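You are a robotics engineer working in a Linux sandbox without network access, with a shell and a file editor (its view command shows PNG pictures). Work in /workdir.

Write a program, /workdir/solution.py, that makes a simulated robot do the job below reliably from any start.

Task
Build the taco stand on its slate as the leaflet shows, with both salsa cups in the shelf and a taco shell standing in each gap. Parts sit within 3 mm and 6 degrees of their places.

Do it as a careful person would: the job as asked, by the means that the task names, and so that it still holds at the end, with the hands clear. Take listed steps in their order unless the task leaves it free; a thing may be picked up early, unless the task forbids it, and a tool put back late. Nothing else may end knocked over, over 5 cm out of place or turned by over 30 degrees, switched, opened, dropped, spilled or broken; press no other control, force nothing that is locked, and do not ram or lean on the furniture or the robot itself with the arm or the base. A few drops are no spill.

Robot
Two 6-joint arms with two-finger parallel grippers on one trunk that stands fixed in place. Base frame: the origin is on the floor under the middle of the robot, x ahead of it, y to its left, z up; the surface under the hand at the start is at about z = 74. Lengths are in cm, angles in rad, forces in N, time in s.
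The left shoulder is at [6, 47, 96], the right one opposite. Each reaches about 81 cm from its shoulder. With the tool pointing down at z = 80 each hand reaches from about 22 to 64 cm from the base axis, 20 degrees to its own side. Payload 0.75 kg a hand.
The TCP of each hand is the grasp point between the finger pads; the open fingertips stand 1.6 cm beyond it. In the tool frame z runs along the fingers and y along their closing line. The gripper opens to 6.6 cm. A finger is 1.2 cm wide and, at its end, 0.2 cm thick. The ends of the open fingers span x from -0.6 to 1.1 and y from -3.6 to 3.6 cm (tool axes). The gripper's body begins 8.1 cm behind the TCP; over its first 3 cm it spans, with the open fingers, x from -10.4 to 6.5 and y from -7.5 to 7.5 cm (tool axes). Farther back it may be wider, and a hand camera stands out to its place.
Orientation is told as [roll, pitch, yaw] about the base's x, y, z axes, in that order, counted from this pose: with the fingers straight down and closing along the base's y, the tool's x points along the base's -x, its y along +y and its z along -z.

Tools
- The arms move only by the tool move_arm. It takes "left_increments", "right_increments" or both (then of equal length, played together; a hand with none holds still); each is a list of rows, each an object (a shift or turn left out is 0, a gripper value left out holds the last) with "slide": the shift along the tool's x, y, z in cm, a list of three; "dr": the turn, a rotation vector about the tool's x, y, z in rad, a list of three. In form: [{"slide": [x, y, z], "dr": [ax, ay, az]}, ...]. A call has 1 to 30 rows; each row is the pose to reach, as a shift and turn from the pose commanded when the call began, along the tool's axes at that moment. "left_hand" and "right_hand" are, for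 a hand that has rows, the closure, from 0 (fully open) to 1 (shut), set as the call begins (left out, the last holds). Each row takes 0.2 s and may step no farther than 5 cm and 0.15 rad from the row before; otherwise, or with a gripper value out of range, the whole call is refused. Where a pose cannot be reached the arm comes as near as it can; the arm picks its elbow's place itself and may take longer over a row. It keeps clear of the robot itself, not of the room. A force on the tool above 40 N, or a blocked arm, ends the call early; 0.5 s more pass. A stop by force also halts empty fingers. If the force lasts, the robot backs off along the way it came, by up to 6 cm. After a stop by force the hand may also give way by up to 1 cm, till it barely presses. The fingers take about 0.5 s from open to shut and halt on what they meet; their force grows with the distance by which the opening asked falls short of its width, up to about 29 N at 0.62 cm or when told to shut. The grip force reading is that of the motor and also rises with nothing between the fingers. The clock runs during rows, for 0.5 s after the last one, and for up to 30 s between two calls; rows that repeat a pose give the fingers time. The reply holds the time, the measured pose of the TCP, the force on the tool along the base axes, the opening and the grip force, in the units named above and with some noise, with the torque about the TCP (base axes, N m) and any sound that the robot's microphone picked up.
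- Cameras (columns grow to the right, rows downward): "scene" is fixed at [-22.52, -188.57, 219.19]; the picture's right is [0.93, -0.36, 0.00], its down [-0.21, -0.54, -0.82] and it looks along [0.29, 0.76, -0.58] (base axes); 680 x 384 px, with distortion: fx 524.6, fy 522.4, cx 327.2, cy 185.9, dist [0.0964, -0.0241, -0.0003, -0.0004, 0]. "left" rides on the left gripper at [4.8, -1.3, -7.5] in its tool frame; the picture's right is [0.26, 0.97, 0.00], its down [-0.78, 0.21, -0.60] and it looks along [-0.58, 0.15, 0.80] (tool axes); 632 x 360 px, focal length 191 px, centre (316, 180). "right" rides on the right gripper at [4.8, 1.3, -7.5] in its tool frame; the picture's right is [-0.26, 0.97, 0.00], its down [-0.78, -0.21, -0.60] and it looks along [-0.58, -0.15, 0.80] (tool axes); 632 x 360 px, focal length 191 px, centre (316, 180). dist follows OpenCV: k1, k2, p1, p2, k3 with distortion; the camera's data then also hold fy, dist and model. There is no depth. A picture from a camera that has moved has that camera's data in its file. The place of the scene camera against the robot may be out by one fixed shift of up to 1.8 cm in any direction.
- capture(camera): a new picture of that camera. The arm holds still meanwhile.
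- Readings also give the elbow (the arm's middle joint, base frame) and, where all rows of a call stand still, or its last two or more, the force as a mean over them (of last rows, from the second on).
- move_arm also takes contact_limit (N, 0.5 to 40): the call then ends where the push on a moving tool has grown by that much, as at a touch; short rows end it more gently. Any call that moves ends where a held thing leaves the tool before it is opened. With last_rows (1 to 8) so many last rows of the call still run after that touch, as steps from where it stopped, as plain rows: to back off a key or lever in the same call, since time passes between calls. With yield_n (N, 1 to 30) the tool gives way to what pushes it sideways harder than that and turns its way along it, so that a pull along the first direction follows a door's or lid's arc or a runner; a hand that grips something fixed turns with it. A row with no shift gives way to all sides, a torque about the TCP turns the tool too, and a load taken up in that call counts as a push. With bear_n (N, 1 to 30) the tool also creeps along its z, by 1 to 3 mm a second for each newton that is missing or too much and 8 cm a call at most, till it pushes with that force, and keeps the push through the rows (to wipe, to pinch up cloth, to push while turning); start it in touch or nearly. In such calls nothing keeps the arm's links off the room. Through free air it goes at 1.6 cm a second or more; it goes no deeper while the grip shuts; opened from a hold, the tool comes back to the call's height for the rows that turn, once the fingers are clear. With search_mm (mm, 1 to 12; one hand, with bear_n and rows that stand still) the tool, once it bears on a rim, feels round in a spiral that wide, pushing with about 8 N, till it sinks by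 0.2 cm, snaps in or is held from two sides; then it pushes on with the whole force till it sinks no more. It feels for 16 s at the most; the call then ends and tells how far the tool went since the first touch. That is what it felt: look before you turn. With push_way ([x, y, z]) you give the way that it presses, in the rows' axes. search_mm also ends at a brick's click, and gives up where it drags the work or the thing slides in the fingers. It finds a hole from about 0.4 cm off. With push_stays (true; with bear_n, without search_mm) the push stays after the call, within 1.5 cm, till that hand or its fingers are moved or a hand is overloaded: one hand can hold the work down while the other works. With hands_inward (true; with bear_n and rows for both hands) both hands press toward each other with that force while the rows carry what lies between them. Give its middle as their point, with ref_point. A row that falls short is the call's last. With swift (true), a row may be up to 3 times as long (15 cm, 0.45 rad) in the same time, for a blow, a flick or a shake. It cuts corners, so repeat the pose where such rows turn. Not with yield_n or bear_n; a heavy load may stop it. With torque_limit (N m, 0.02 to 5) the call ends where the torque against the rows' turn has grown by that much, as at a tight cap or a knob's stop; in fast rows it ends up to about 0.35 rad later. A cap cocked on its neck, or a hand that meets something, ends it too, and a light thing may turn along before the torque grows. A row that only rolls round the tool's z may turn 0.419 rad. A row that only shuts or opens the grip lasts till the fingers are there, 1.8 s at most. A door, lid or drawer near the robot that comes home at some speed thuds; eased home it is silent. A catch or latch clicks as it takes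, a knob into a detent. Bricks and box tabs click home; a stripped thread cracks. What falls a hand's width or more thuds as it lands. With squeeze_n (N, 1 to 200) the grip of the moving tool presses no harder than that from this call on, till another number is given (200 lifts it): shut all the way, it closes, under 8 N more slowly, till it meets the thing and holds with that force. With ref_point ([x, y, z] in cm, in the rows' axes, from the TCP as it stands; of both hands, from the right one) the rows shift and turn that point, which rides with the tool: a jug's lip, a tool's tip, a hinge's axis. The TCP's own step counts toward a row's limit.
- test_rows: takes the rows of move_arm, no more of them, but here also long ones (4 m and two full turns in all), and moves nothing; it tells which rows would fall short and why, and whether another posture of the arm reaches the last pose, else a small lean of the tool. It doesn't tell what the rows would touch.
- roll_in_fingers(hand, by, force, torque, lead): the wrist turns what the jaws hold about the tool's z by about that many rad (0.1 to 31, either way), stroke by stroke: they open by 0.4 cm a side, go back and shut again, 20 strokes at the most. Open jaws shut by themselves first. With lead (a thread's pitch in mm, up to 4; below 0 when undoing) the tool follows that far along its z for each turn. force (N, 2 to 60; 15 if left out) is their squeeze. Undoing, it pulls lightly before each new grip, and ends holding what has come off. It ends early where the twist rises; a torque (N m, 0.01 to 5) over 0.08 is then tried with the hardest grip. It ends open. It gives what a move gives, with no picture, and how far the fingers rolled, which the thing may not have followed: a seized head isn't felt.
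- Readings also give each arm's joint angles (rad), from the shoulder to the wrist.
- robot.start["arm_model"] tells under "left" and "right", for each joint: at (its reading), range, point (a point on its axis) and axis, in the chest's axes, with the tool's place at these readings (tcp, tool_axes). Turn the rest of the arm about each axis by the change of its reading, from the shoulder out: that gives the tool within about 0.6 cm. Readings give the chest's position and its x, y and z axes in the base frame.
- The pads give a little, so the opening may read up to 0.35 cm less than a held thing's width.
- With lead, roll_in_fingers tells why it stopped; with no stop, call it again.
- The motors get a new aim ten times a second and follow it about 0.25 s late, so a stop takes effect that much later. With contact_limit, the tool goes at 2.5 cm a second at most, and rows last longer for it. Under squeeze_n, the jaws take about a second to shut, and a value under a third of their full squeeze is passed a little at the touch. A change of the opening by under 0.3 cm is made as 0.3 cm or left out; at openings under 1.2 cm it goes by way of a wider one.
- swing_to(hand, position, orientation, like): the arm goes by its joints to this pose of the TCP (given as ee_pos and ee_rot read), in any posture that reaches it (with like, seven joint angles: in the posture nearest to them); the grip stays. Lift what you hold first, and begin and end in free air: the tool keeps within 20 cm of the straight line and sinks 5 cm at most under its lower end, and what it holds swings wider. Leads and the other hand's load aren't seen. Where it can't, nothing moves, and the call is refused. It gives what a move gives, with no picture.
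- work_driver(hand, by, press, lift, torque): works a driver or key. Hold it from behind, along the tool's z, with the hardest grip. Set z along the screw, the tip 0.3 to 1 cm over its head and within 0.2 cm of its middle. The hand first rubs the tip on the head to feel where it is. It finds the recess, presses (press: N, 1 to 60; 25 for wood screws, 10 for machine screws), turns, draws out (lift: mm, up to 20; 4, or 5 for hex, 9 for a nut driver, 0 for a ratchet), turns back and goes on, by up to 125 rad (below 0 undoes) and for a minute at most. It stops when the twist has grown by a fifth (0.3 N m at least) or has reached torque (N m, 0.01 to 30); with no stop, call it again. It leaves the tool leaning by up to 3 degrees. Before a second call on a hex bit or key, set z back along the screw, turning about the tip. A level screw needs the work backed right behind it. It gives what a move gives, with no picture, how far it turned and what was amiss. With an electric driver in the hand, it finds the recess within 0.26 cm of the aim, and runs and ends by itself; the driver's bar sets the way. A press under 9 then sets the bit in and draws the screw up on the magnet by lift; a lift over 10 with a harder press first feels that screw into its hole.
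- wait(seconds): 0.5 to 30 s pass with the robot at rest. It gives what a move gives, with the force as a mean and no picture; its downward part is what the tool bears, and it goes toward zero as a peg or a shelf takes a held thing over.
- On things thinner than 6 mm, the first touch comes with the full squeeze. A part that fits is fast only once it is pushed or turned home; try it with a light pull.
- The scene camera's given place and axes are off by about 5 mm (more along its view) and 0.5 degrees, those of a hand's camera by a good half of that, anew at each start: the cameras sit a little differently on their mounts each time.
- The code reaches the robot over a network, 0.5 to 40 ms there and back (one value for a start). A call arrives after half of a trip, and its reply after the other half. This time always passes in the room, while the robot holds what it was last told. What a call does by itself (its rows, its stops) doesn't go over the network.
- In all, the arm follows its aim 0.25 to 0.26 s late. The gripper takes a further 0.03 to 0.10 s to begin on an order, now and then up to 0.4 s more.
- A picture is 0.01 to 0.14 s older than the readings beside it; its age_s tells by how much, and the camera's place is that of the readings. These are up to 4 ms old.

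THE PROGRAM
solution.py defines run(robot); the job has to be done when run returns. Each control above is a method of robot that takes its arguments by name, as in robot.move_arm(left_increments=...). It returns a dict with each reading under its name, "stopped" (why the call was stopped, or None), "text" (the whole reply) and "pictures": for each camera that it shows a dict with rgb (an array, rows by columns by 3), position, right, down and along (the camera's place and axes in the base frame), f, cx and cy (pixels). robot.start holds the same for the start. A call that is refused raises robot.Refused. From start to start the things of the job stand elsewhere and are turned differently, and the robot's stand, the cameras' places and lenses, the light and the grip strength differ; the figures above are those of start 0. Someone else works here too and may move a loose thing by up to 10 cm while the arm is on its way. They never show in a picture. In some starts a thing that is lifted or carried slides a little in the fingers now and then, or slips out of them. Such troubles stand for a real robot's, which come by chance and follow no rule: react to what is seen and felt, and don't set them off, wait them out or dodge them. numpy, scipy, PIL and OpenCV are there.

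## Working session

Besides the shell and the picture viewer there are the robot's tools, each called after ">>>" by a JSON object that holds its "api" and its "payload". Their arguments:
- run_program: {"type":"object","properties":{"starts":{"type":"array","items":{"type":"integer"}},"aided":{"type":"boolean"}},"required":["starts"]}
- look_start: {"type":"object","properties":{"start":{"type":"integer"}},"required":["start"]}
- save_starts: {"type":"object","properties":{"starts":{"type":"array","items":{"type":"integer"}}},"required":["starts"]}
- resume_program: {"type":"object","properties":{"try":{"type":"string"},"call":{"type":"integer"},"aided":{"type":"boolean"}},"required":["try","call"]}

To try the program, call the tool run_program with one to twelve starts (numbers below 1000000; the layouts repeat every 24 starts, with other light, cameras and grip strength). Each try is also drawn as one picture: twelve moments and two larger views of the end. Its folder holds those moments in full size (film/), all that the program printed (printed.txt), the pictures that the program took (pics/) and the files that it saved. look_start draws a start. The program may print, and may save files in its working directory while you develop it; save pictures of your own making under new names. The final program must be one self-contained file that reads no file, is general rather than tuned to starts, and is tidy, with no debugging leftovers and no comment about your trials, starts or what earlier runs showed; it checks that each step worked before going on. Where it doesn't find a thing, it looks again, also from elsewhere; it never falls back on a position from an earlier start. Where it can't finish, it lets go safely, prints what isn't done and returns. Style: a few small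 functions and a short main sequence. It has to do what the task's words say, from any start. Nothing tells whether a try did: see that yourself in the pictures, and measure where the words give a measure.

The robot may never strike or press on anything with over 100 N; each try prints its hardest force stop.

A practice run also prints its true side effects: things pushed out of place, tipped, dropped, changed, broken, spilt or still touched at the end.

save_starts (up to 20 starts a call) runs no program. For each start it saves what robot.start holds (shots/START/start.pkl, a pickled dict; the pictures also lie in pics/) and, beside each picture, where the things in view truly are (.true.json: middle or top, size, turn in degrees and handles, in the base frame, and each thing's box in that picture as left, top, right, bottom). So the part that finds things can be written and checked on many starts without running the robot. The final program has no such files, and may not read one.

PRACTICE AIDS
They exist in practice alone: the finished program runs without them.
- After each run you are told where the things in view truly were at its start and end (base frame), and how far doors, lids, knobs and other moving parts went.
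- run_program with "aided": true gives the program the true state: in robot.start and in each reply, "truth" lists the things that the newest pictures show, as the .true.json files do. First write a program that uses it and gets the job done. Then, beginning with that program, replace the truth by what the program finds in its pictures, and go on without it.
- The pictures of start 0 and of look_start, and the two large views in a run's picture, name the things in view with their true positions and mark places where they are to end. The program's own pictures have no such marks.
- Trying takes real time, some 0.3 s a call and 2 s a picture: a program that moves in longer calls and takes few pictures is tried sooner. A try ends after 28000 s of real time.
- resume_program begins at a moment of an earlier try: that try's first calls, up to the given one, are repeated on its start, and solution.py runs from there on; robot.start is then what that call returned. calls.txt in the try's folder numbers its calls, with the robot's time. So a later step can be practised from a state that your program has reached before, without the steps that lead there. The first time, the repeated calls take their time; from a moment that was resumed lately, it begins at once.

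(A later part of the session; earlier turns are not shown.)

>>> {"api": "run_program", "payload": {"starts": [122,126,128,131,132,146,147,149,151,152,154,155], "aided": true}}

```text
start 122: the program ran to its end; ended at 3638 s after 1593 calls; force stops 0; side effects: none; picture: runs/022_start122/film.png
truly, at the start (base frame, cm): slate base middle [53.9, -8.0, 74.8], turned -79.0 degrees; slotted rail middle [31.8, -8.7, 76.7], turned -98.0 degrees; slotted rail middle [36.0, -9.3, 76.7], turned -98.0 degrees; green divider middle [60.6, 29.1, 78.0], turned 4.0 degrees; green divider middle [60.8, 25.3, 78.0], turned 4.0 degrees; green divider middle [61.0, 21.5, 78.0], turned 4.0 degrees; green divider middle [61.3, 17.7, 78.0], turned 4.0 degrees; green divider middle [61.5, 13.9, 78.0], turned 4.0 degrees; red cup shelf middle [34.6, 15.8, 75.6], turned 27.0 degrees; salsa cup middle [31.2, -30.7, 76.5], turned -108.0 degrees; salsa cup middle [43.3, -34.9, 76.5], turned 102.0 degrees; taco shell middle [32.8, -47.0, 77.1], turned -163.0 degrees; taco shell middle [61.6, -32.8, 77.1], turned -74.0 degrees; taco shell middle [46.0, -47.8, 77.1], turned 80.0 degrees; taco shell middle [63.4, -58.4, 77.1], turned -147.0 degrees; rail rack middle [33.9, -9.0, 74.8], turned -8.0 degrees
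truly, at the end (base frame, cm): slate base middle [53.9, -8.0, 74.8], turned -79.0 degrees; slotted rail middle [56.1, -7.5, 76.9], turned -79.0 degrees; slotted rail middle [51.8, -8.3, 76.9], turned -79.0 degrees; green divider middle [54.1, -8.9, 79.0], turned -169.0 degrees; green divider middle [53.2, -4.4, 79.0], turned -169.0 degrees; green divider middle [51.5, 4.6, 79.0], turned 11.0 degrees; green divider middle [52.4, 0.1, 79.0], turned -169.0 degrees; green divider middle [55.0, -13.4, 79.0], turned -169.0 degrees; red cup shelf middle [56.0, -18.5, 78.6], turned -79.0 degrees; salsa cup middle [61.2, -17.5, 78.1], turned -62.0 degrees; salsa cup middle [47.8, -35.3, 75.9], turned 123.0 degrees; taco shell middle [28.3, -48.2, 75.3], turned -167.0 degrees; taco shell middle [61.6, -32.8, 77.1], turned -74.0 degrees; taco shell middle [46.0, -47.8, 77.1], turned 80.0 degrees; taco shell middle [63.4, -58.4, 77.1], turned -147.0 degrees; rail rack middle [34.0, -9.0, 74.8], turned -8.0 degrees
Setback: injected drop
Setback: injected drop
Setback: the jaws did not shut on the shelf
Setback: injected drop
Setback: no way to hold the cup reaches its place
Setback: the jaws did not shut on the cup
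Setback: the cup is not where it was
Setback: the cup is not where it was
Setback: a cup is not to be found
Setback: the cup is not where it was
Setback: a cup is not to be found
Setback: the cup is not where it was
Setback: the cup is not where it was
Setback: a cup is not to be found
Setback: the cup is not where it was
Setback: the cup is not where it was
Setback: a cup is not to be found
Not done: cup, shell, shell, shell, shell
calls 1594 wall 5587 sim 3638 done 9

start 126: the program ran to its end; ended at 1351 s after 777 calls; force stops 0; side effects: none; picture: runs/022_start126/film.png
truly, at the start (base frame, cm): slate base middle [50.2, 1.1, 74.8], turned -104.0 degrees; slotted rail middle [28.4, 3.9, 76.7], turned -75.0 degrees; slotted rail middle [32.5, 5.0, 76.7], turned -75.0 degrees; green divider middle [53.1, 39.5, 78.0], turned 14.0 degrees; green divider middle [54.1, 35.8, 78.0], turned 14.0 degrees; green divider middle [55.0, 32.1, 78.0], turned 14.0 degrees; green divider middle [56.0, 28.5, 78.0], turned 14.0 degrees; green divider middle [56.9, 24.8, 78.0], turned 14.0 degrees; red cup shelf middle [28.3, 29.7, 75.6], turned -37.0 degrees; salsa cup middle [27.1, -37.9, 76.5], turned 111.0 degrees; salsa cup middle [28.4, -27.4, 76.5], turned 174.0 degrees; taco shell middle [51.6, -21.2, 77.1], turned -85.0 degrees; taco shell middle [50.8, -29.9, 77.1], turned -105.0 degrees; taco shell middle [68.6, -37.4, 77.1], turned 180.0 degrees; taco shell middle [50.1, -41.5, 77.1], turned -120.0 degrees; rail rack middle [30.5, 4.5, 74.8], turned 15.0 degrees
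truly, at the end (base frame, cm): slate base middle [50.2, 1.1, 74.8], turned -104.0 degrees; slotted rail middle [52.3, 0.6, 76.9], turned -104.0 degrees; slotted rail middle [48.1, 1.7, 76.9], turned -104.0 degrees; green divider middle [53.4, 13.5, 79.0], turned -15.0 degrees; green divider middle [48.9, -4.3, 79.0], turned -15.0 degrees; green divider middle [50.0, 0.1, 79.0], turned -15.0 degrees; red cup shelf middle [47.5, -9.4, 78.6], turned 75.0 degrees; salsa cup middle [42.5, -8.0, 78.1], turned 40.0 degrees; salsa cup middle [52.5, -10.7, 78.1], turned -91.0 degrees; taco shell middle [50.5, 2.3, 81.3], turned -104.0 degrees; taco shell middle [52.8, 11.3, 81.3], turned 76.0 degrees; taco shell middle [49.4, -2.1, 81.3], turned -104.0 degrees; taco shell middle [51.7, 6.9, 81.3], turned 76.0 degrees; shelf rest middle [28.3, 29.7, 74.6], turned -128.0 degrees; divider rack middle [55.1, 31.9, 74.8], turned -75.0 degrees; rail rack middle [30.8, 4.6, 74.8], turned 16.0 degrees
Setback: injected drop
Setback: injected drop
Setback: the cup is not where it was
Setback: injected drop
r0.05 r0.08 d0.11 d0.13 d0.03 d0.05 d0.06 s0.09 c0.25 c0.13 s0.06 s0.11 s0.07 s0.02
The taco stand is built.
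calls 778 wall 2097 sim 1351 done 14

start 128: the program ran to its end; ended at 1258 s after 718 calls; force stops 0; side effects: none; picture: runs/022_start128/film.png
truly, at the start (base frame, cm): slate base middle [45.0, 6.1, 74.8], turned -100.0 degrees; slotted rail middle [23.6, 0.3, 76.7], turned -98.0 degrees; slotted rail middle [27.8, -0.3, 76.7], turned -98.0 degrees; green divider middle [45.3, 43.7, 78.0], turned -11.0 degrees; green divider middle [44.6, 39.9, 78.0], turned -11.0 degrees; green divider middle [43.9, 36.2, 78.0], turned -11.0 degrees; green divider middle [43.1, 32.5, 78.0], turned -11.0 degrees; green divider middle [42.4, 28.8, 78.0], turned -11.0 degrees; red cup shelf middle [25.5, 35.2, 75.6], turned 3.0 degrees; salsa cup middle [30.6, -36.4, 76.5], turned 80.0 degrees; salsa cup middle [26.6, -22.2, 76.5], turned 30.0 degrees; taco shell middle [48.6, -16.4, 77.1], turned 96.0 degrees; taco shell middle [39.3, -23.1, 77.1], turned -98.0 degrees; taco shell middle [49.1, -31.9, 77.1], turned -78.0 degrees; taco shell middle [48.0, -41.7, 77.1], turned 75.0 degrees; rail rack middle [25.7, 0.0, 74.8], turned -8.0 degrees
truly, at the end (base frame, cm): slate base middle [45.0, 6.1, 74.8], turned -100.0 degrees; slotted rail middle [42.8, 6.5, 76.9], turned -100.0 degrees; slotted rail middle [47.2, 5.7, 76.9], turned -99.0 degrees; green divider middle [44.1, 0.6, 79.0], turned 170.0 degrees; green divider middle [47.1, 18.8, 79.0], turned -10.0 degrees; red cup shelf middle [43.2, -4.6, 78.6], turned -99.0 degrees; salsa cup middle [37.9, -3.7, 78.1], turned 67.0 degrees; salsa cup middle [48.5, -5.4, 78.1], turned -147.0 degrees; taco shell middle [46.0, 11.9, 81.3], turned -100.0 degrees; taco shell middle [46.8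, 16.5, 81.3], turned 80.0 degrees; taco shell middle [44.5, 2.8, 81.3], turned 80.0 degrees; taco shell middle [45.2, 7.4, 81.3], turned -99.0 degrees; divider rack middle [43.9, 36.2, 74.8], turned -101.0 degrees
Setback: injected drop
Setback: injected drop
Setback: injected drop
r0.04 r0.04 d0.15 d0.03 d0.06 d0.11 d0.07 s0.10 c0.15 c0.10 s0.07 s0.03 s0.04 s0.09
The taco stand is built.
calls 719 wall 1866 sim 1258 done 14

start 131: the program ran to its end; ended at 2154 s after 1173 calls; force stops 0; side effects: none; picture: runs/022_start131/film.png
truly, at the start (base frame, cm): slate base middle [52.5, 1.0, 74.8], turned -90.0 degrees; slotted rail middle [30.1, -1.3, 76.7], turned -97.0 degrees; slotted rail middle [34.3, -1.8, 76.7], turned -97.0 degrees; green divider middle [52.5, 36.8, 78.0], turned 5.0 degrees; green divider middle [52.8, 33.0, 78.0], turned 5.0 degrees; green divider middle [53.1, 29.2, 78.0], turned 5.0 degrees; green divider middle [53.5, 25.4, 78.0], turned 5.0 degrees; green divider middle [53.8, 21.6, 78.0], turned 5.0 degrees; red cup shelf middle [38.2, 24.0, 75.6], turned 6.0 degrees; salsa cup middle [45.9, -46.5, 76.5], turned -31.0 degrees; salsa cup middle [45.2, -34.0, 76.5], turned 7.0 degrees; taco shell middle [44.1, -22.5, 77.1], turned -96.0 degrees; taco shell middle [63.0, -28.1, 77.1], turned -93.0 degrees; taco shell middle [34.6, -34.6, 77.1], turned 10.0 degrees; taco shell middle [56.2, -48.8, 77.1], turned -162.0 degrees; shelf rest middle [38.2, 24.0, 74.6], turned -84.0 degrees
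truly, at the end (base frame, cm): slate base middle [52.5, 1.0, 74.8], turned -90.0 degrees; slotted rail middle [50.3, 1.0, 76.9], turned -90.0 degrees; slotted rail middle [54.7, 0.9, 76.9], turned -90.0 degrees; green divider middle [52.6, 13.7, 79.0], turned -1.0 degrees; green divider middle [52.5, -4.7, 79.0], turned 179.0 degrees; green divider middle [52.5, -0.1, 79.0], turned -1.0 degrees; green divider middle [52.5, 4.5, 79.0], turned -1.0 degrees; green divider middle [52.6, 9.1, 79.0], turned -1.0 degrees; red cup shelf middle [52.5, -9.8, 78.6], turned 89.0 degrees; salsa cup middle [47.1, -9.7, 78.1], turned -111.0 degrees; salsa cup middle [57.7, -10.0, 78.1], turned 152.0 degrees; taco shell middle [52.7, 2.2, 81.3], turned -91.0 degrees; taco shell middle [52.6, -2.4, 81.3], turned -90.0 degrees; taco shell middle [52.7, 11.5, 81.3], turned -91.0 degrees; taco shell middle [52.6, 6.9, 81.3], turned 90.0 degrees; shelf rest middle [38.0, 24.0, 74.6], turned -84.0 degrees
Setback: the left arm was stopped: stopped in row 11 (left hand): the held thing left the tool; the commanded pose is now the measured one
Setback: injected drop
Setback: injected drop
Setback: injected drop
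Setback: no way to hold the shelf reaches its place
Setback: no way to hold the shelf reaches its place
Setback: no way to hold the shelf reaches its place
Setback: no way to hold the shelf reaches its place
Setback: no way to hold the shelf reaches its place
Setback: no way to hold the shelf reaches its place
Setback: injected drop
r0.10 r0.00 d0.14 d0.14 d0.10 d0.10 d0.10 s0.00 c0.24 c0.13 s0.20 s0.10 s0.22 s0.14
The taco stand is built.
calls 1174 wall 3170 sim 2154 done 14

start 132: the program ran to its end; ended at 2587 s after 1243 calls; force stops 0; side effects: taco shell3 on the floor; taco shell3 broken; picture: runs/022_start132/film.png
truly, at the start (base frame, cm): slate base middle [54.0, -7.9, 74.8], turned -84.0 degrees; slotted rail middle [29.6, -2.7, 76.7], turned -82.0 degrees; slotted rail middle [33.8, -2.1, 76.7], turned -82.0 degrees; green divider middle [58.2, 29.1, 78.0], turned 7.0 degrees; green divider middle [58.7, 25.3, 78.0], turned 7.0 degrees; green divider middle [59.1, 21.6, 78.0], turned 7.0 degrees; green divider middle [59.6, 17.8, 78.0], turned 7.0 degrees; green divider middle [60.1, 14.0, 78.0], turned 7.0 degrees; red cup shelf middle [45.9, 21.1, 75.6], turned -7.0 degrees; salsa cup middle [36.0, -26.6, 76.5], turned -125.0 degrees; salsa cup middle [39.7, -35.5, 76.5], turned 99.0 degrees; taco shell middle [51.4, -30.3, 77.1], turned -80.0 degrees; taco shell middle [51.6, -38.4, 77.1], turned -79.0 degrees; taco shell middle [59.3, -51.9, 77.1], turned -164.0 degrees; taco shell middle [36.9, -53.0, 77.1], turned -88.0 degrees; rail rack middle [31.7, -2.4, 74.8], turned 8.0 degrees
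truly, at the end (base frame, cm): slate base middle [54.0, -7.9, 74.8], turned -84.0 degrees; slotted rail middle [56.2, -7.7, 76.9], turned -84.0 degrees; slotted rail middle [51.8, -8.1, 76.9], turned -84.0 degrees; green divider middle [54.1, -8.9, 79.0], turned -174.0 degrees; green divider middle [53.6, -4.3, 79.0], turned -174.0 degrees; green divider middle [52.7, 4.8, 79.0], turned 6.0 degrees; green divider middle [53.2, 0.3, 79.0], turned 6.0 degrees; green divider middle [54.6, -13.5, 79.0], turned -174.0 degrees; red cup shelf middle [55.1, -18.6, 78.6], turned -84.0 degrees; salsa cup middle [49.9, -19.1, 78.1], turned -93.0 degrees; salsa cup middle [60.5, -18.1, 78.1], turned -145.0 degrees; taco shell middle [54.0, -6.6, 81.3], turned 96.0 degrees; taco shell middle [53.5, -2.1, 81.3], turned 96.0 degrees; taco shell middle [52.9, 2.5, 81.3], turned -85.0 degrees; taco shell middle [39.2, -11.0, 0.5], turned -171.0 degrees; shelf rest middle [45.9, 21.1, 74.6], turned -97.0 degrees
Setback: injected drop
Setback: injected drop
Setback: the cup is not where it was
Setback: injected drop
Setback: the left arm was stopped: stopped in row 5 (right hand): the held thing left the tool; the commanded pose is now the measured one
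Setback: a shell is not to be found
Setback: no way to hold the shell reaches its place
Setback: a shell is not to be found
Setback: no way to hold the shell reaches its place
Setback: no way to hold the shell reaches its place
Setback: no way to hold the shell reaches its place
Setback: no way to hold the shell reaches its place
Setback: no way to hold the shell reaches its place
Setback: no way to hold the shell reaches its place
Not done: shell
calls 1244 wall 3777 sim 2588 done 13

start 146: the program ran to its end; ended at 1434 s after 809 calls; force stops 0; side effects: none; picture: runs/022_start146/film.png
truly, at the start (base frame, cm): slate base middle [53.9, -8.0, 74.8], turned -79.0 degrees; slotted rail middle [31.8, -8.7, 76.7], turned -98.0 degrees; slotted rail middle [36.0, -9.3, 76.7], turned -98.0 degrees; green divider middle [60.6, 29.1, 78.0], turned 4.0 degrees; green divider middle [60.8, 25.3, 78.0], turned 4.0 degrees; green divider middle [61.0, 21.5, 78.0], turned 4.0 degrees; green divider middle [61.3, 17.7, 78.0], turned 4.0 degrees; green divider middle [61.5, 13.9, 78.0], turned 4.0 degrees; red cup shelf middle [34.6, 15.8, 75.6], turned 27.0 degrees; salsa cup middle [31.2, -30.7, 76.5], turned -108.0 degrees; salsa cup middle [43.3, -34.9, 76.5], turned 102.0 degrees; taco shell middle [32.8, -47.0, 77.1], turned -163.0 degrees; taco shell middle [61.6, -32.8, 77.1], turned -74.0 degrees; taco shell middle [46.0, -47.8, 77.1], turned 80.0 degrees; taco shell middle [63.4, -58.4, 77.1], turned -147.0 degrees; rail rack middle [33.9, -9.0, 74.8], turned -8.0 degrees
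truly, at the end (base frame, cm): slate base middle [53.9, -8.0, 74.8], turned -79.0 degrees; slotted rail middle [56.1, -7.5, 76.9], turned -79.0 degrees; slotted rail middle [51.8, -8.3, 76.9], turned -79.0 degrees; green divider middle [54.1, -8.9, 79.0], turned -169.0 degrees; green divider middle [53.2, -4.4, 79.0], turned -169.0 degrees; green divider middle [51.5, 4.6, 79.0], turned 11.0 degrees; green divider middle [52.4, 0.1, 79.0], turned -169.0 degrees; green divider middle [55.0, -13.4, 79.0], turned -169.0 degrees; red cup shelf middle [56.0, -18.5, 78.6], turned -79.0 degrees; salsa cup middle [50.7, -19.6, 78.1], turned -25.0 degrees; salsa cup middle [61.2, -17.6, 78.1], turned 61.0 degrees; taco shell middle [51.9, 2.3, 81.3], turned 100.0 degrees; taco shell middle [53.8, -6.6, 81.3], turned -78.0 degrees; taco shell middle [54.7, -11.2, 81.3], turned 101.0 degrees; taco shell middle [52.9, -2.2, 81.3], turned -79.0 degrees; shelf rest middle [34.8, 15.0, 74.6], turned -62.0 degrees
Setback: injected drop
Setback: injected drop
Setback: injected drop
r0.09 r0.13 d0.06 d0.08 d0.07 d0.08 d0.10 s0.11 c0.05 c0.06 s0.02 s0.13 s0.19 s0.18
The taco stand is built.
calls 810 wall 2138 sim 1434 done 14

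start 147: the program ran to its end; ended at 1796 s after 987 calls; force stops 0; side effects: none; picture: runs/022_start147/film.png
truly, at the start (base frame, cm): slate base middle [50.8, -6.4, 74.8], turned -79.0 degrees; slotted rail middle [25.2, -2.3, 76.7], turned -85.0 degrees; slotted rail middle [29.4, -2.0, 76.7], turned -85.0 degrees; green divider middle [60.1, 35.5, 78.0], turned -34.0 degrees; green divider middle [58.0, 32.4, 78.0], turned -34.0 degrees; green divider middle [55.8, 29.2, 78.0], turned -34.0 degrees; green divider middle [53.7, 26.1, 78.0], turned -34.0 degrees; green divider middle [51.5, 23.0, 78.0], turned -34.0 degrees; red cup shelf middle [35.7, 26.5, 75.6], turned -26.0 degrees; salsa cup middle [45.6, -36.7, 76.5], turned -31.0 degrees; salsa cup middle [60.1, -29.9, 76.5], turned -89.0 degrees; taco shell middle [35.7, -40.6, 77.1], turned -172.0 degrees; taco shell middle [28.1, -34.8, 77.1], turned 16.0 degrees; taco shell middle [62.8, -39.8, 77.1], turned 57.0 degrees; taco shell middle [53.7, -52.6, 77.1], turned -86.0 degrees; shelf rest middle [35.7, 26.5, 74.6], turned -116.0 degrees
truly, at the end (base frame, cm): slate base middle [50.8, -6.4, 74.8], turned -79.0 degrees; slotted rail middle [48.6, -6.7, 76.9], turned -79.0 degrees; slotted rail middle [53.0, -5.9, 76.9], turned -79.0 degrees; green divider middle [51.0, -7.3, 79.0], turned -169.0 degrees; green divider middle [51.9, -11.8, 79.0], turned -169.0 degrees; green divider middle [48.5, 6.3, 79.0], turned 11.0 degrees; green divider middle [49.3, 1.7, 79.0], turned 11.0 degrees; green divider middle [50.2, -2.8, 79.0], turned -169.0 degrees; red cup shelf middle [52.7, -16.9, 78.6], turned -80.0 degrees; salsa cup middle [58.0, -16.1, 78.1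], turned -115.0 degrees; salsa cup middle [47.6, -17.9, 78.1], turned 2.0 degrees; taco shell middle [48.8, 4.0, 81.3], turned 99.0 degrees; taco shell middle [51.5, -9.6, 81.3], turned -79.0 degrees; taco shell middle [50.6, -5.0, 81.3], turned 101.0 degrees; taco shell middle [49.8, -0.5, 81.3], turned 101.0 degrees; shelf rest middle [35.7, 26.5, 74.6], turned -117.0 degrees
Setback: injected drop
Setback: injected drop
Setback: a divider is not to be found
Setback: no way to hold the divider reaches its place
Setback: injected drop
Setback: injected drop
r0.09 r0.13 d0.20 d0.08 d0.11 d0.08 d0.10 s0.19 c0.15 c0.13 s0.09 s0.17 s0.13 s0.08
The taco stand is built.
calls 988 wall 2675 sim 1796 done 14

start 149: the program ran to its end; ended at 1471 s after 862 calls; force stops 0; side effects: none; picture: runs/022_start149/film.png
truly, at the start (base frame, cm): slate base middle [44.6, -1.3, 74.8], turned -90.0 degrees; slotted rail middle [25.5, 2.2, 76.7], turned -93.0 degrees; slotted rail middle [29.7, 2.0, 76.7], turned -93.0 degrees; green divider middle [49.9, 37.5, 78.0], turned -7.0 degrees; green divider middle [49.5, 33.7, 78.0], turned -7.0 degrees; green divider middle [49.0, 29.9, 78.0], turned -7.0 degrees; green divider middle [48.5, 26.2, 78.0], turned -7.0 degrees; green divider middle [48.0, 22.4, 78.0], turned -7.0 degrees; red cup shelf middle [26.5, 28.9, 75.6], turned 3.0 degrees; salsa cup middle [47.9, -47.0, 76.5], turned 92.0 degrees; salsa cup middle [34.0, -26.9, 76.5], turned 10.0 degrees; taco shell middle [62.0, -45.2, 77.1], turned -174.0 degrees; taco shell middle [50.3, -26.6, 77.1], turned 103.0 degrees; taco shell middle [29.6, -42.1, 77.1], turned 175.0 degrees; taco shell middle [38.4, -41.6, 77.1], turned 180.0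 degrees; rail rack middle [27.6, 2.1, 74.8], turned -3.0 degrees
truly, at the end (base frame, cm): slate base middle [44.6, -1.3, 74.8], turned -90.0 degrees; slotted rail middle [42.4, -1.3, 76.9], turned -90.0 degrees; slotted rail middle [46.8, -1.3, 76.9], turned -90.0 degrees; green divider middle [44.6, 11.5, 79.0], turned 180.0 degrees; green divider middle [44.5, -6.9, 79.0], turned 180.0 degrees; red cup shelf middle [44.6, -12.1, 78.6], turned 90.0 degrees; salsa cup middle [49.9, -12.1, 78.1], turned -159.0 degrees; salsa cup middle [39.2, -11.9, 78.1], turned -67.0 degrees; taco shell middle [44.7, 4.7, 81.3], turned -90.0 degrees; taco shell middle [44.7, 0.1, 81.3], turned 90.0 degrees; taco shell middle [44.6, -4.6, 81.3], turned 90.0 degrees; taco shell middle [44.7, 9.1, 81.3], turned 90.0 degrees; shelf rest middle [26.7, 28.9, 74.6], turned -87.0 degrees; divider rack middle [48.9, 29.7, 74.8], turned -98.0 degrees
Setback: injected drop
Setback: injected drop
Setback: injected drop
Setback: the shell is not where it was
Setback: injected drop
r0.00 r0.00 d0.00 d0.00 d0.00 d0.00 d0.10 s0.00 c0.04 c0.22 s0.14 s0.14 s0.14 s0.02
The taco stand is built.
calls 863 wall 2237 sim 1470 done 14

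start 151: the program ran to its end; ended at 4329 s after 2007 calls; force stops 0; side effects: taco shell0 broken; picture: runs/022_start151/film.png
truly, at the start (base frame, cm): slate base middle [50.1, -3.0, 74.8], turned -89.0 degrees; slotted rail middle [28.2, -9.0, 76.7], turned -87.0 degrees; slotted rail middle [32.4, -8.8, 76.7], turned -87.0 degrees; green divider middle [46.7, 32.8, 78.0], turned 0.0 degrees; green divider middle [46.7, 29.0, 78.0], turned 0.0 degrees; green divider middle [46.7, 25.2, 78.0], turned 0.0 degrees; green divider middle [46.7, 21.4, 78.0], turned 0.0 degrees; green divider middle [46.7, 17.6, 78.0], turned 0.0 degrees; red cup shelf middle [26.9, 21.4, 75.6], turned -24.0 degrees; salsa cup middle [29.0, -30.6, 76.5], turned 131.0 degrees; salsa cup middle [29.1, -39.2, 76.5], turned -92.0 degrees; taco shell middle [46.0, -24.5, 77.1], turned -83.0 degrees; taco shell middle [63.4, -33.5, 77.1], turned 162.0 degrees; taco shell middle [65.2, -54.1, 77.1], turned -83.0 degrees; taco shell middle [46.3, -37.0, 77.1], turned -60.0 degrees; shelf rest middle [26.9, 21.4, 74.6], turned -114.0 degrees
truly, at the end (base frame, cm): slate base middle [50.1, -2.9, 74.8], turned -89.0 degrees; slotted rail middle [52.3, -3.0, 76.9], turned -89.0 degrees; slotted rail middle [47.9, -3.0, 76.9], turned -89.0 degrees; green divider middle [50.1, -4.0, 79.0], turned -179.0 degrees; green divider middle [50.1, -8.6, 79.0], turned -179.0 degrees; green divider middle [49.8, 9.8, 79.0], turned 1.0 degrees; green divider middle [50.0, 0.6, 79.0], turned 1.0 degrees; green divider middle [49.9, 5.2, 79.0], turned 1.0 degrees; red cup shelf middle [50.2, -13.8, 78.6], turned -89.0 degrees; salsa cup middle [55.5, -13.7, 78.1],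 turned -123.0 degrees; salsa cup middle [45.0, -13.9, 78.1], turned 19.0 degrees; taco shell middle [36.4, 3.6, 74.3], turned 28.0 degrees; taco shell middle [50.2, -1.5, 81.3], turned 90.0 degrees; taco shell middle [50.0, 2.9, 81.3], turned -92.0 degrees; taco shell middle [49.9, 7.5, 81.3], turned -89.0 degrees; shelf rest middle [26.9, 21.4, 74.6], turned -113.0 degrees
Setback: the right arm was stopped: stopped in row 9 (right hand): the held thing left the tool; the commanded pose is now the measured one
Setback: no way to hold the rail reaches its place
Setback: no way to hold the rail reaches its place
Setback: no way to hold the rail reaches its place
Setback: injected drop
Setback: injected drop
Setback: the cup is not where it was
Setback: injected drop
Setback: the jaws did not shut on the shell
Setback: the jaws did not shut on the shell
Setback: the right arm was stopped: stopped in row 3 (right hand): the held thing left the tool; the commanded pose is now the measured one
Setback: the right arm was stopped: stopped in row 4 (right hand): the held thing left the tool; the commanded pose is now the measured one
Setback: the jaws did not shut on the shell
Setback: the shell is gone from the left hand
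Setback: a shell is not to be found
Setback: a shell is not to be found
Setback: the jaws did not shut on the shell
Setback: a shell is not to be found
Setback: a shell is not to be found
Setback: a shell is not to be found
Setback: a shell is not to be found
Setback: a shell is not to be found
Setback: no way to hold the shell reaches its place
Not done: shell
calls 2008 wall 6733 sim 4329 done 13

start 152: the program ran to its end; ended at 1598 s after 924 calls; force stops 0; side effects: none; picture: runs/022_start152/film.png
truly, at the start (base frame, cm): slate base middle [45.0, 6.1, 74.8], turned -100.0 degrees; slotted rail middle [23.6, 0.3, 76.7], turned -98.0 degrees; slotted rail middle [27.8, -0.3, 76.7], turned -98.0 degrees; green divider middle [45.3, 43.7, 78.0], turned -11.0 degrees; green divider middle [44.6, 39.9, 78.0], turned -11.0 degrees; green divider middle [43.9, 36.2, 78.0], turned -11.0 degrees; green divider middle [43.1, 32.5, 78.0], turned -11.0 degrees; green divider middle [42.4, 28.7, 78.0], turned -11.0 degrees; red cup shelf middle [25.5, 35.2, 75.6], turned 3.0 degrees; salsa cup middle [30.6, -36.4, 76.5], turned 79.0 degrees; salsa cup middle [26.6, -22.2, 76.5], turned 30.0 degrees; taco shell middle [48.6, -16.4, 77.1], turned 96.0 degrees; taco shell middle [39.3, -23.1, 77.1], turned -98.0 degrees; taco shell middle [49.1, -31.9, 77.1], turned -78.0 degrees; taco shell middle [48.0, -41.7, 77.1], turned 75.0 degrees; rail rack middle [25.7, 0.0, 74.8], turned -8.0 degrees
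truly, at the end (base frame, cm): slate base middle [45.0, 6.1, 74.8], turned -100.0 degrees; slotted rail middle [42.9, 6.5, 76.9], turned -100.0 degrees; slotted rail middle [47.2, 5.8, 76.9], turned -100.0 degrees; green divider middle [44.1, 0.6, 79.0], turned 170.0 degrees; green divider middle [47.2, 18.8, 79.0], turned -10.0 degrees; red cup shelf middle [43.3, -4.5, 78.6], turned -100.0 degrees; salsa cup middle [38.0, -3.6, 78.1], turned 102.0 degrees; salsa cup middle [48.5, -5.4, 78.1], turned 124.0 degrees; taco shell middle [46.8, 16.5, 81.3], turned -100.0 degrees; taco shell middle [45.3, 7.3, 81.3], turned 80.0 degrees; taco shell middle [44.5, 2.9, 81.3], turned 80.0 degrees; taco shell middle [46.0, 12.0, 81.3], turned -100.0 degrees; shelf rest middle [25.5, 35.3, 74.6], turned -86.0 degrees; divider rack middle [43.9, 36.2, 74.8], turned -101.0 degrees
Setback: injected drop
Setback: injected drop
Setback: no way to hold the shelf reaches its place
Setback: no way to hold the shelf reaches its place
Setback: injected drop
Setback: injected drop
r0.09 r0.07 d0.10 d0.03 d0.06 d0.11 d0.07 s0.18 c0.15 c0.12 s0.07 s0.09 s0.11 s0.09
The taco stand is built.
calls 925 wall 2398 sim 1598 done 14

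start 154: the program ran to its end; ended at 1242 s after 710 calls; force stops 0; side effects: none; picture: runs/022_start154/film.png
truly, at the start (base frame, cm): slate base middle [47.0, 4.0, 74.8], turned -87.0 degrees; slotted rail middle [27.0, 2.5, 76.7], turned -104.0 degrees; slotted rail middle [31.1, 1.5, 76.7], turned -104.0 degrees; green divider middle [47.7, 45.3, 78.0], turned 9.0 degrees; green divider middle [48.3, 41.5, 78.0], turned 9.0 degrees; green divider middle [48.8, 37.8, 78.0], turned 9.0 degrees; green divider middle [49.4, 34.0, 78.0], turned 9.0 degrees; green divider middle [50.0, 30.3, 78.0], turned 9.0 degrees; red cup shelf middle [37.3, 30.9, 75.6], turned 5.0 degrees; salsa cup middle [38.8, -38.7, 76.5], turned -51.0 degrees; salsa cup middle [36.2, -29.2, 76.5], turned 109.0 degrees; taco shell middle [40.0, -17.4, 77.1], turned -102.0 degrees; taco shell middle [55.6, -23.6, 77.1], turned -95.0 degrees; taco shell middle [46.9, -30.0, 77.1], turned -90.0 degrees; taco shell middle [61.2, -35.0, 77.1], turned -46.0 degrees; rail rack middle [29.1, 2.0, 74.8], turned -14.0 degrees
truly, at the end (base frame, cm): slate base middle [47.0, 4.0, 74.8], turned -87.0 degrees; slotted rail middle [44.8, 4.0, 76.9], turned -87.0 degrees; slotted rail middle [49.2, 4.2, 76.9], turned -87.0 degrees; green divider middle [47.3, -1.6, 79.0], turned -177.0 degrees; green divider middle [47.1, 3.2, 79.0], turned -177.0 degrees; green divider middle [46.4, 16.9, 79.0], turned 3.0 degrees; red cup shelf middle [47.4, -6.7, 78.6], turned -88.0 degrees; salsa cup middle [42.1, -6.8, 78.1], turned -128.0 degrees; salsa cup middle [52.7, -6.4, 78.1], turned -141.0 degrees; taco shell middle [46.4, 14.5, 81.3], turned 92.0 degrees; taco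 shell middle [46.9, 5.5, 81.3], turned -88.0 degrees; taco shell middle [47.1, 0.7, 81.3], turned 93.0 degrees; taco shell middle [46.7, 10.0, 81.3], turned -88.0 degrees; shelf rest middle [37.2, 30.9, 74.6], turned -86.0 degrees; divider rack middle [48.8, 37.7, 74.8], turned -81.0 degrees; rail rack middle [29.5, 1.9, 74.8], turned -13.0 degrees
Setback: injected drop
Setback: injected drop
r0.08 r0.12 d0.14 d0.11 d0.11 d0.20 d0.01 s0.19 c0.21 c0.31 s0.06 s0.11 s0.21 s0.08
The taco stand is built.
calls 711 wall 1857 sim 1242 done 14

start 155: the program ran to its end; ended at 1866 s after 941 calls; force stops 0; side effects: taco divider2 on the floor; picture: runs/022_start155/film.png
truly, at the start (base frame, cm): slate base middle [52.5, 1.0, 74.8], turned -90.0 degrees; slotted rail middle [30.1, -1.3, 76.7], turned -97.0 degrees; slotted rail middle [34.3, -1.8, 76.7], turned -97.0 degrees; green divider middle [52.5, 36.8, 78.0], turned 5.0 degrees; green divider middle [52.8, 33.0, 78.0], turned 5.0 degrees; green divider middle [53.1, 29.2, 78.0], turned 5.0 degrees; green divider middle [53.4, 25.4, 78.0], turned 5.0 degrees; green divider middle [53.8, 21.6, 78.0], turned 5.0 degrees; red cup shelf middle [38.2, 24.0, 75.6], turned 6.0 degrees; salsa cup middle [45.9, -46.5, 76.5], turned -31.0 degrees; salsa cup middle [45.2, -34.0, 76.5], turned 7.0 degrees; taco shell middle [44.1, -22.5, 77.1], turned -96.0 degrees; taco shell middle [63.0, -28.1, 77.1], turned -93.0 degrees; taco shell middle [34.6, -34.6, 77.1], turned 10.0 degrees; taco shell middle [56.2, -48.8, 77.1], turned -162.0 degrees; rail rack middle [32.2, -1.6, 74.8], turned -7.0 degrees
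truly, at the end (base frame, cm): slate base middle [52.5, 1.0, 74.8], turned -90.0 degrees; slotted rail middle [50.3, 1.0, 76.9], turned -90.0 degrees; slotted rail middle [54.7, 1.0, 76.9], turned -90.0 degrees; green divider middle [52.6, 13.8, 79.0], turned 180.0 degrees; green divider middle [52.6, 9.2, 79.0], turned 180.0 degrees; green divider middle [52.5, 0.0, 79.0], turned 0.0 degrees; green divider middle [52.5, 4.6, 79.0], turned 0.0 degrees; red cup shelf middle [38.2, 24.0, 75.6], turned 6.0 degrees; salsa cup middle [45.9, -46.5, 76.5], turned -31.0 degrees; salsa cup middle [45.2, -34.0, 76.5], turned 7.0 degrees; taco shell middle [45.1, -22.4, 77.1], turned -95.0 degrees; taco shell middle [63.0, -28.1, 77.1], turned -93.0 degrees; taco shell middle [34.6, -34.6, 77.1], turned 10.0 degrees; taco shell middle [56.2, -48.8, 77.1], turned -162.0 degrees; shelf rest middle [38.2, 24.0, 74.6], turned -84.0 degrees; divider rack middle [53.2, 29.0, 74.8], turned -85.0 degrees
Setback: injected drop
Setback: a divider is not to be found
Setback: a divider is not to be found
Setback: a divider is not to be found
Setback: a divider is not to be found
Setback: a divider is not to be found
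Setback: a divider is not to be found
Setback: a divider is not to be found
Setback: a divider is not to be found
Not done: divider, shelf, cup, cup, shell, shell, shell, shell
calls 942 wall 2945 sim 1866 done 6
```

```bash
cd /workdir && export OMP_NUM_THREADS=1; cat drops.py; N=14 python drops.py runs/022_start{132,155} | cut -c1-210
```

```text
import sys,re,pickle,numpy as np
KIND={'slotted rail':'rail','green divider':'divider','red cup shelf':'shelf','salsa cup':'cup','taco shell':'shell'}
for d in sys.argv[1:]:
    N=[l.rstrip() for l in open(d+'/notes.txt') if l.startswith('[')]
    show=0
    for l in N:
        if 'INJECT' in l or 'left the tool' in l and 'STOPPED' in l: show=1; print(d[-3:],l[:90])
        elif show and re.search(' (seek|PLAN|TROUBLE|DONE|STOCK|shut) ',l) and 'injected' not in l and 'was stopped' not in l:
            if 'STOCK missing []' in l: continue
            show+=1
            if show<int(__import__('os').environ.get('N',9)): print('     ',l[:150])
            if 'DONE' in l: show=0
132 [82 127s] INJECT rail right [34.22 -1.83 77.02]
      [123 203s] seek rail ('516 0.54', array([34.25, -1.74, 76.73]), array([-0.02, -0. , 1. ]))
      [123 203s] PLAN rail [34.19 -1.73 76.71] right 0.2 tilt 14 w 0.8 right 1.1 tilt 14 w 0.8
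      [130 234s] shut rail right off [0.01 -0.01 0.04] [0.03 -0.16 -0.23] width 0.71 F [-0.6 0.3 0.1]
      [154 266s] DONE rail
132 [405 714s] INJECT shelf right [39.55 -12.63 92.84]
      [444 783s] seek shelf ('629 0.73', array([38.16, -14.32, 74.39]), array([-0., -0., 1.]))
      [444 783s] PLAN shelf [38.35 -14.57 74.37] right 3.1 tilt 0 w 5.6 right 2.5 tilt 0 w 5.6
      [452 810s] shut shelf right off [-0.02 -0.12 0.12] [0.27 -0.17 -0.05] width 5.47 F [-0.7 -0.9 12.8]
      [483 856s] DONE shelf
132 [621 1106s] INJECT shell right [32.95 -39.06 97.68]
      [661 1170s] seek shell ('457 0.67', array([41.22, -34.55, 75.29]), array([-0.01, 0.99, 0.13]))
      [661 1170s] PLAN shell [41.1 -34.58 75.29] right 1.4 tilt 97 w 5.9 left 1.4 tilt 16 w 0.2 meet
      [668 1197s] shut shell right off [-0.02 0.13 -0.07] [-0.09 0.05 -0.02] width 5.88 F [-0.5 0.6 0.5]
132 [683 1226s] STOPPED stopped in row 5 (right hand): the held thing left the tool; the comma
      [725 1307s] seek shell None
      [725 1307s] STOCK missing ['shell'] open 4 (0.5, 'shell')
      [749 1370s] seek shell None
      [749 1370s] STOCK missing ['shell'] open 4 (0.5, 'shell')
      [773 1440s] seek shell None
      [773 1440s] STOCK missing ['shell'] open 4 (0.5, 'shell')
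      [773 1440s] PLAN shell [59.76 -51.75 77.07] right 0.8 tilt 30 w 0.2 right 1.9 tilt 30 w 0.2
      [782 1486s] shut shell right off [0.1 -0.12 0.01] [0.17 0.03 0.16] width 0.14 F [-0.2 0.1 0.7]
      [813 1536s] DONE shell
155 [270 470s] INJECT divider right [38.88 -18.93 95.77]
      [310 537s] seek divider None
      [310 537s] STOCK missing ['divider'] open 8 (0.4, 'shelf')
      [334 585s] seek divider None
      [334 585s] STOCK missing ['divider'] open 8 (0.4, 'shelf')
      [358 638s] seek divider None
      [358 638s] STOCK missing ['divider'] open 8 (0.4, 'shelf')
      [358 638s] TROUBLE a divider is not to be found
      [393 711s] seek divider None
      [393 711s] STOCK missing ['divider'] open 8 (0.4, 'shell')
      [417 755s] seek divider None
      [417 755s] STOCK missing ['divider'] open 8 (0.4, 'shell')
      [441 804s] seek divider None
```

```bash
cd /workdir && sed -n '/^\[668 /,/^\[683 .*TROUBLE/p' runs/022_start132/notes.txt | cut -c1-170; echo; grep -E " (INJECT|seek|PLAN|TROUBLE|DONE|shut|DRAG|dragged|SOUND) " runs/022_start151/notes.txt | grep -v "seek shell None" | cut -c1-175 | awk 'NR>10' | grep -v -E "(PLAN|shut|DONE) (divider|cup)" | head -70
```

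```text
[668 1197s] shut shell right off [-0.02 0.13 -0.07] [-0.09 0.05 -0.02] width 5.88 F [-0.5 0.6 0.5]
[670 1200s] look | r she0.64/163
[675 1214s] look | r she0.63/166 | l she0.51/216
[681 1221s] look | r she0.63/164 | l she0.48/248
[683 1226s] STOPPED stopped in row 5 (right hand): the held thing left the tool; the commanded pose is now the measured one
[683 1226s] TROUBLE the left arm was stopped: stopped in row 5 (right hand): the held thing left the tool; the commanded pose is now the measured one

[28 45s] PLAN rail [32.47 -8.86 76.7 ] right 0.8 tilt 29 w 0.8 right 1.7 tilt 29 w 0.8
[35 66s] shut rail right off [0.1 0.03 -0.05] [-0.01 0. -0.15] width 0.75 F [-0.7 -1.3 0.2]
[36 69s] TROUBLE the right arm was stopped: stopped in row 9 (right hand): the held thing left the tool; the commanded pose is now the measured one
[74 133s] seek rail ('348 0.57', array([30.95, -8.8 , 75.06]), array([-1. , -0.04, -0. ]))
[74 133s] TROUBLE no way to hold the rail reaches its place
[110 215s] seek rail ('367 0.57', array([30.98, -8.73, 75.07]), array([-1. , -0.04, -0. ]))
[110 215s] DRAG rail right [30.86 -9.66 75.1 ] [6. 0. 0.]
[118 251s] dragged [-4.3 -4.6 1.3] [-0.05 -0.03 -0.63]
[119 254s] TROUBLE no way to hold the rail reaches its place
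[156 315s] seek rail ('206 0.53', array([31.27, -8.34, 76. ]), array([-1. , -0.05, 0.01]))
[156 315s] DRAG rail right [31.19 -8.36 76.07] [6. 0. 0.]
[164 348s] dragged [-5.2 -4. 8.3] [-0.16 0.51 0.01]
[165 351s] TROUBLE no way to hold the rail reaches its place
[203 420s] seek rail ('329 0.36', array([34.52, -8.46, 76.1 ]), array([-0., -0., 1.]))
[203 420s] PLAN rail [32.37 -8.82 76.7 ] right 0.5 tilt 29 w 0.8 right 1.7 tilt 29 w 0.8
[211 441s] shut rail right off [0.09 -0.1 -0.01] [0.03 -0.18 -0.49] width 0.73 F [0.1 0. -0.1]
[215 448s] INJECT rail right [38.06 -5.92 84.08]
[217 452s] TROUBLE injected drop
[256 520s] seek rail ('176 0.46', array([38.46, -5.97, 76.67]), array([-0., 0., 1.]))
[256 520s] seek rail ('183 0.51', array([35.23, -8.22, 76.14]), array([-0.98, -0.17, -0.01]))
[256 520s] PLAN rail [38.49 -5.63 76.6 ] right 6.2 tilt 14 w 0.8 left 1.0 tilt 90 w 3.4 meet right 3.3 tilt 14 w 0.8 meet
[263 564s] shut rail right off [0.02 0.13 -0.03] [0.09 0.24 -0.04] width 0.73 F [3.1 4.6 -0.2]
[277 590s] shut rail left off [0.11 0.08 0.01] [0.1 0.23 0.24] width 3.3 F [-0.5 0.2 -0.5]
[295 619s] shut rail right off [0.03 0.06 0.01] [-0.09 0.22 -0.11] width 0.7 F [-0.4 1.1 0.3]
[325 666s] DONE rail
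[325 666s] PLAN rail [35.21 -8.26 76.15] left 1.2 tilt 90 w 3.4 right 0.9 tilt 14 w 0.8 meet
[333 680s] shut rail left off [0.08 -0.08 0.2 ] [-0.04 0.03 -0.32] width 3.3 F [-1.6 2. 0.7]
[346 703s] shut rail right off [0.13 0.04 0.03] [-0.06 0.17 -0.32] width 0.73 F [0.3 -0.5 -0.1]
[373 748s] DONE rail
[493 968s] INJECT divider left [40.6 38.53 95.51]
[494 970s] SOUND ['heard: thud']
[495 972s] TROUBLE injected drop
[532 1030s] seek divider ('219 0.64', array([47.27, 32.32, 78.01]), array([-0. , -0.15, 0.99]))
[532 1030s] seek divider ('186 0.70', array([51.6 , 38.18, 74.3 ]), array([-0.08, 1. , 0. ]))
[642 1253s] PLAN shelf [27.19 21.61 75.59] left 1.0 tilt 29 w 5.6 right 1.0 tilt 41 w 5.6 meet
[649 1268s] shut shelf left off [0.08 0.06 -0.08] [-0.21 0.08 0.31] width 5.48 F [0.1 -0.5 0. ]
[661 1287s] shut shelf right off [-0.04 -0.12 0.14] [-0.01 -0.08 -0.04] width 5.48 F [-1. -2.4 1. ]
[689 1332s] DONE shelf
[735 1403s] TROUBLE the cup is not where it was
[772 1464s] seek cup ('116 0.62', array([34.37, -41.02, 76.55]), array([0., -0., 1.]))
[811 1526s] PLAN shell [46.26 -37.2 77.09] right 0.8 tilt 42 w 0.2 right 3.0 tilt 42 w 0.2
[822 1548s] shut shell right off [0.13 -0.05 -0.01] [0.08 0.28 0.17] width 0.13 F [-0.2 -0.1 0.3]
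[880 1625s] DONE shell
[880 1625s] PLAN shell [65.05 -54.4 77.03] right 0.5 tilt 30 w 0.2 right 1.5 tilt 30 w 0.2
[894 1652s] shut shell right off [0.39 -0.14 -0.07] [0.34 0.82 0.78] width 0.13 F [1.5 -0.5 0.3]
[933 1709s] DONE shell
[933 1709s] PLAN shell [46.03 -24.62 77.07] right 0.0 tilt 16 w 0.2 right 1.2 tilt 16 w 0.2
[941 1726s] shut shell right off [0.01 0.13 0.02] [-0.4 0.03 0.2 ] width 0.13 F [6.6 3.3 2.2]
[944 1732s] INJECT shell right [35.23 -37.62 98.49]
[946 1735s] TROUBLE injected drop
[984 1796s] seek shell ('456 0.71', array([37.47, -40.8 , 75.3 ]), array([0.1 , -0.99, 0.13]))
[984 1796s] PLAN shell [37.5 -40.81 75.31] right 1.4 tilt 95 w 5.9 left 3.2 tilt 30 w 0.2 meet
[993 1819s] shut shell right off [-0.07 0.14 -0. ] [-0.07 0.06 -0.35] width 5.94 F [1.9 1. 0.5]
[1007 1848s] shut shell left off [0.05 -0.06 -0.04] [-0.01 -0.07 0.17] width 0.04 F [-3.1 -2. 4.6]
[1007 1848s] TROUBLE the jaws did not shut on the shell
[1028 1889s] PLAN shell [34.86 -37.71 100.98] right 0.0 tilt 94 w 5.9 left 3.4 tilt 30 w 0.2 meet
[1040 1915s] shut shell left off [-0.17 -0.09 -0.14] [0.13 0.42 0.08] width 0.0 F [-0.4 0. -0.4]
[1040 1915s] TROUBLE the jaws did not shut on the shell
[1066 1968s] PLAN shell [30.16 -35.76 75.29] right 1.7 tilt 98 w 5.9 left 3.3 tilt 30 w 0.2 meet
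[1073 1980s] shut shell right off [-0.05 0.04 -0.01] [-0.27 -0.22 0.25] width 5.26 F [-1.3 0.2 6.8]
[1074 1982s] TROUBLE the right arm was stopped: stopped in row 3 (right hand): the held thing left the tool; the commanded pose is now the measured one
[1112 2046s] seek shell ('250 0.56', array([30.09, -35.86, 75.24]), array([-0.7 , -0.71, 0.13]))
[1112 2046s] PLAN shell [29.88 -36. 75.17] right 1.9 tilt 99 w 5.9 left 3.6 tilt 30 w 0.2 meet
[1119 2068s] shut shell right off [0.03 0.12 -0.07] [-0.02 -0.36 -0.34] width 5.39 F [3.6 -0.6 2.9]
[1120 2069s] TROUBLE the right arm was stopped: stopped in row 4 (right hand): the held thing left the tool; the commanded pose is now the measured one
[1157 2129s] seek shell ('270 0.55', array([29.93, -36.21, 75.23]), array([-0.73, -0.67, 0.13]))
[1157 2129s] PLAN shell [29.79 -36.34 75.18] right 2.1 tilt 97 w 5.9 left 3.4 tilt 30 w 0.2 meet
[1164 2162s] shut shell right off [0.08 -0.06 -0. ] [0.11 0.22 0.39] width 5.5 F [-0.1 -0.3 0.6]
[1179 2193s] shut shell left off [0.16 -0.1 -0.04] [-0.27 0.17 -0.01] width 0.0 F [-0.5 -1.4 -1.5]
[1179 2193s] TROUBLE the jaws did not shut on the shell
```

```bash
cd /workdir && grep -E " (INJECT|seek|PLAN|TROUBLE|DONE|shut|DRAG|dragged|SOUND) " runs/022_start122/notes.txt | cut -c1-175 | sed -n '/INJECT shelf/,$p' | head -48; echo;  grep -E " (INJECT|seek|PLAN|TROUBLE|DONE|shut|DRAG|dragged|SOUND) " runs/022_start131/notes.txt | cut -c1-175 | sed -n '/INJECT shelf/,/DONE/p'
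```

```text
[492 892s] INJECT shelf left [37.97 15.28 80.05]
[494 899s] TROUBLE injected drop
[532 969s] seek shelf ('712 0.74', array([38.01, 11.26, 75.3 ]), array([-0.36, -0.02, -0.93]))
[532 969s] TROUBLE no way to hold the shelf reaches its place
[566 1036s] seek shelf ('719 0.74', array([38.02, 11.34, 75.34]), array([-0.36, -0.02, -0.93]))
[566 1036s] DRAG shelf left [37.95 11.35 75.35] [1.5 2.6 0. ]
[575 1067s] dragged [4.2 -4.4 0.1] [0.03 -0.38 -0.27]
[576 1069s] TROUBLE no way to hold the shelf reaches its place
[612 1125s] seek shelf ('642 0.73', array([38.11, 11.73, 75.33]), array([-0.36, -0.02, -0.93]))
[612 1125s] DRAG shelf left [38.03 11.7 75.39] [1.5 2.6 0. ]
[620 1155s] dragged [4. -5.5 -0.8] [0.04 -0.36 -0.29]
[621 1158s] TROUBLE no way to hold the shelf reaches its place
[657 1217s] seek shelf ('601 0.72', array([38.21, 12.61, 75.34]), array([0.35, 0.04, 0.94]))
[657 1217s] DRAG shelf left [38.17 12.3 75.35] [-2.3 -1.93 0. ]
[666 1245s] dragged [4.4 1.5 15.6] [0.91 0.01 0.16]
[667 1247s] TROUBLE no way to hold the shelf reaches its place
[705 1316s] seek shelf ('724 0.74', array([36.73, 10.4 , 75.33]), array([0.35, 0.02, 0.93]))
[705 1316s] DRAG shelf left [36.69 10.44 75.34] [-2.82 1.03 0. ]
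[713 1343s] dragged [4.4 -4.1 2.2] [0.41 -0.41 0.16]
[714 1346s] TROUBLE no way to hold the shelf reaches its place
[752 1414s] seek shelf ('645 0.72', array([33.55, 11.25, 75.36]), array([0.32, 0.16, 0.93]))
[752 1414s] DRAG shelf left [33.5 11.31 75.35] [-1.5 2.6 0. ]
[760 1439s] dragged [3.4 -5.3 3.3] [0.39 -0.61 0.1 ]
[761 1442s] TROUBLE no way to hold the shelf reaches its place
[799 1511s] seek shelf ('704 0.71', array([32.52, 12.97, 75.4 ]), array([-0.04, 0.11, 0.99]))
[799 1511s] PLAN shelf [32.46 12.99 75.39] left 0.9 tilt 29 w 5.6 right 1.5 tilt 42 w 5.6 meet
[807 1536s] shut shelf left off [-0.06 0.04 -0.01] [-0.25 -0.07 0.33] width 5.47 F [-1.5 1.2 0.1]
[821 1563s] shut shelf right off [-0.04 0. 0.02] [-0.04 0.07 0.16] width 5.47 F [0.6 1.7 0.9]
[847 1612s] DONE shelf
```

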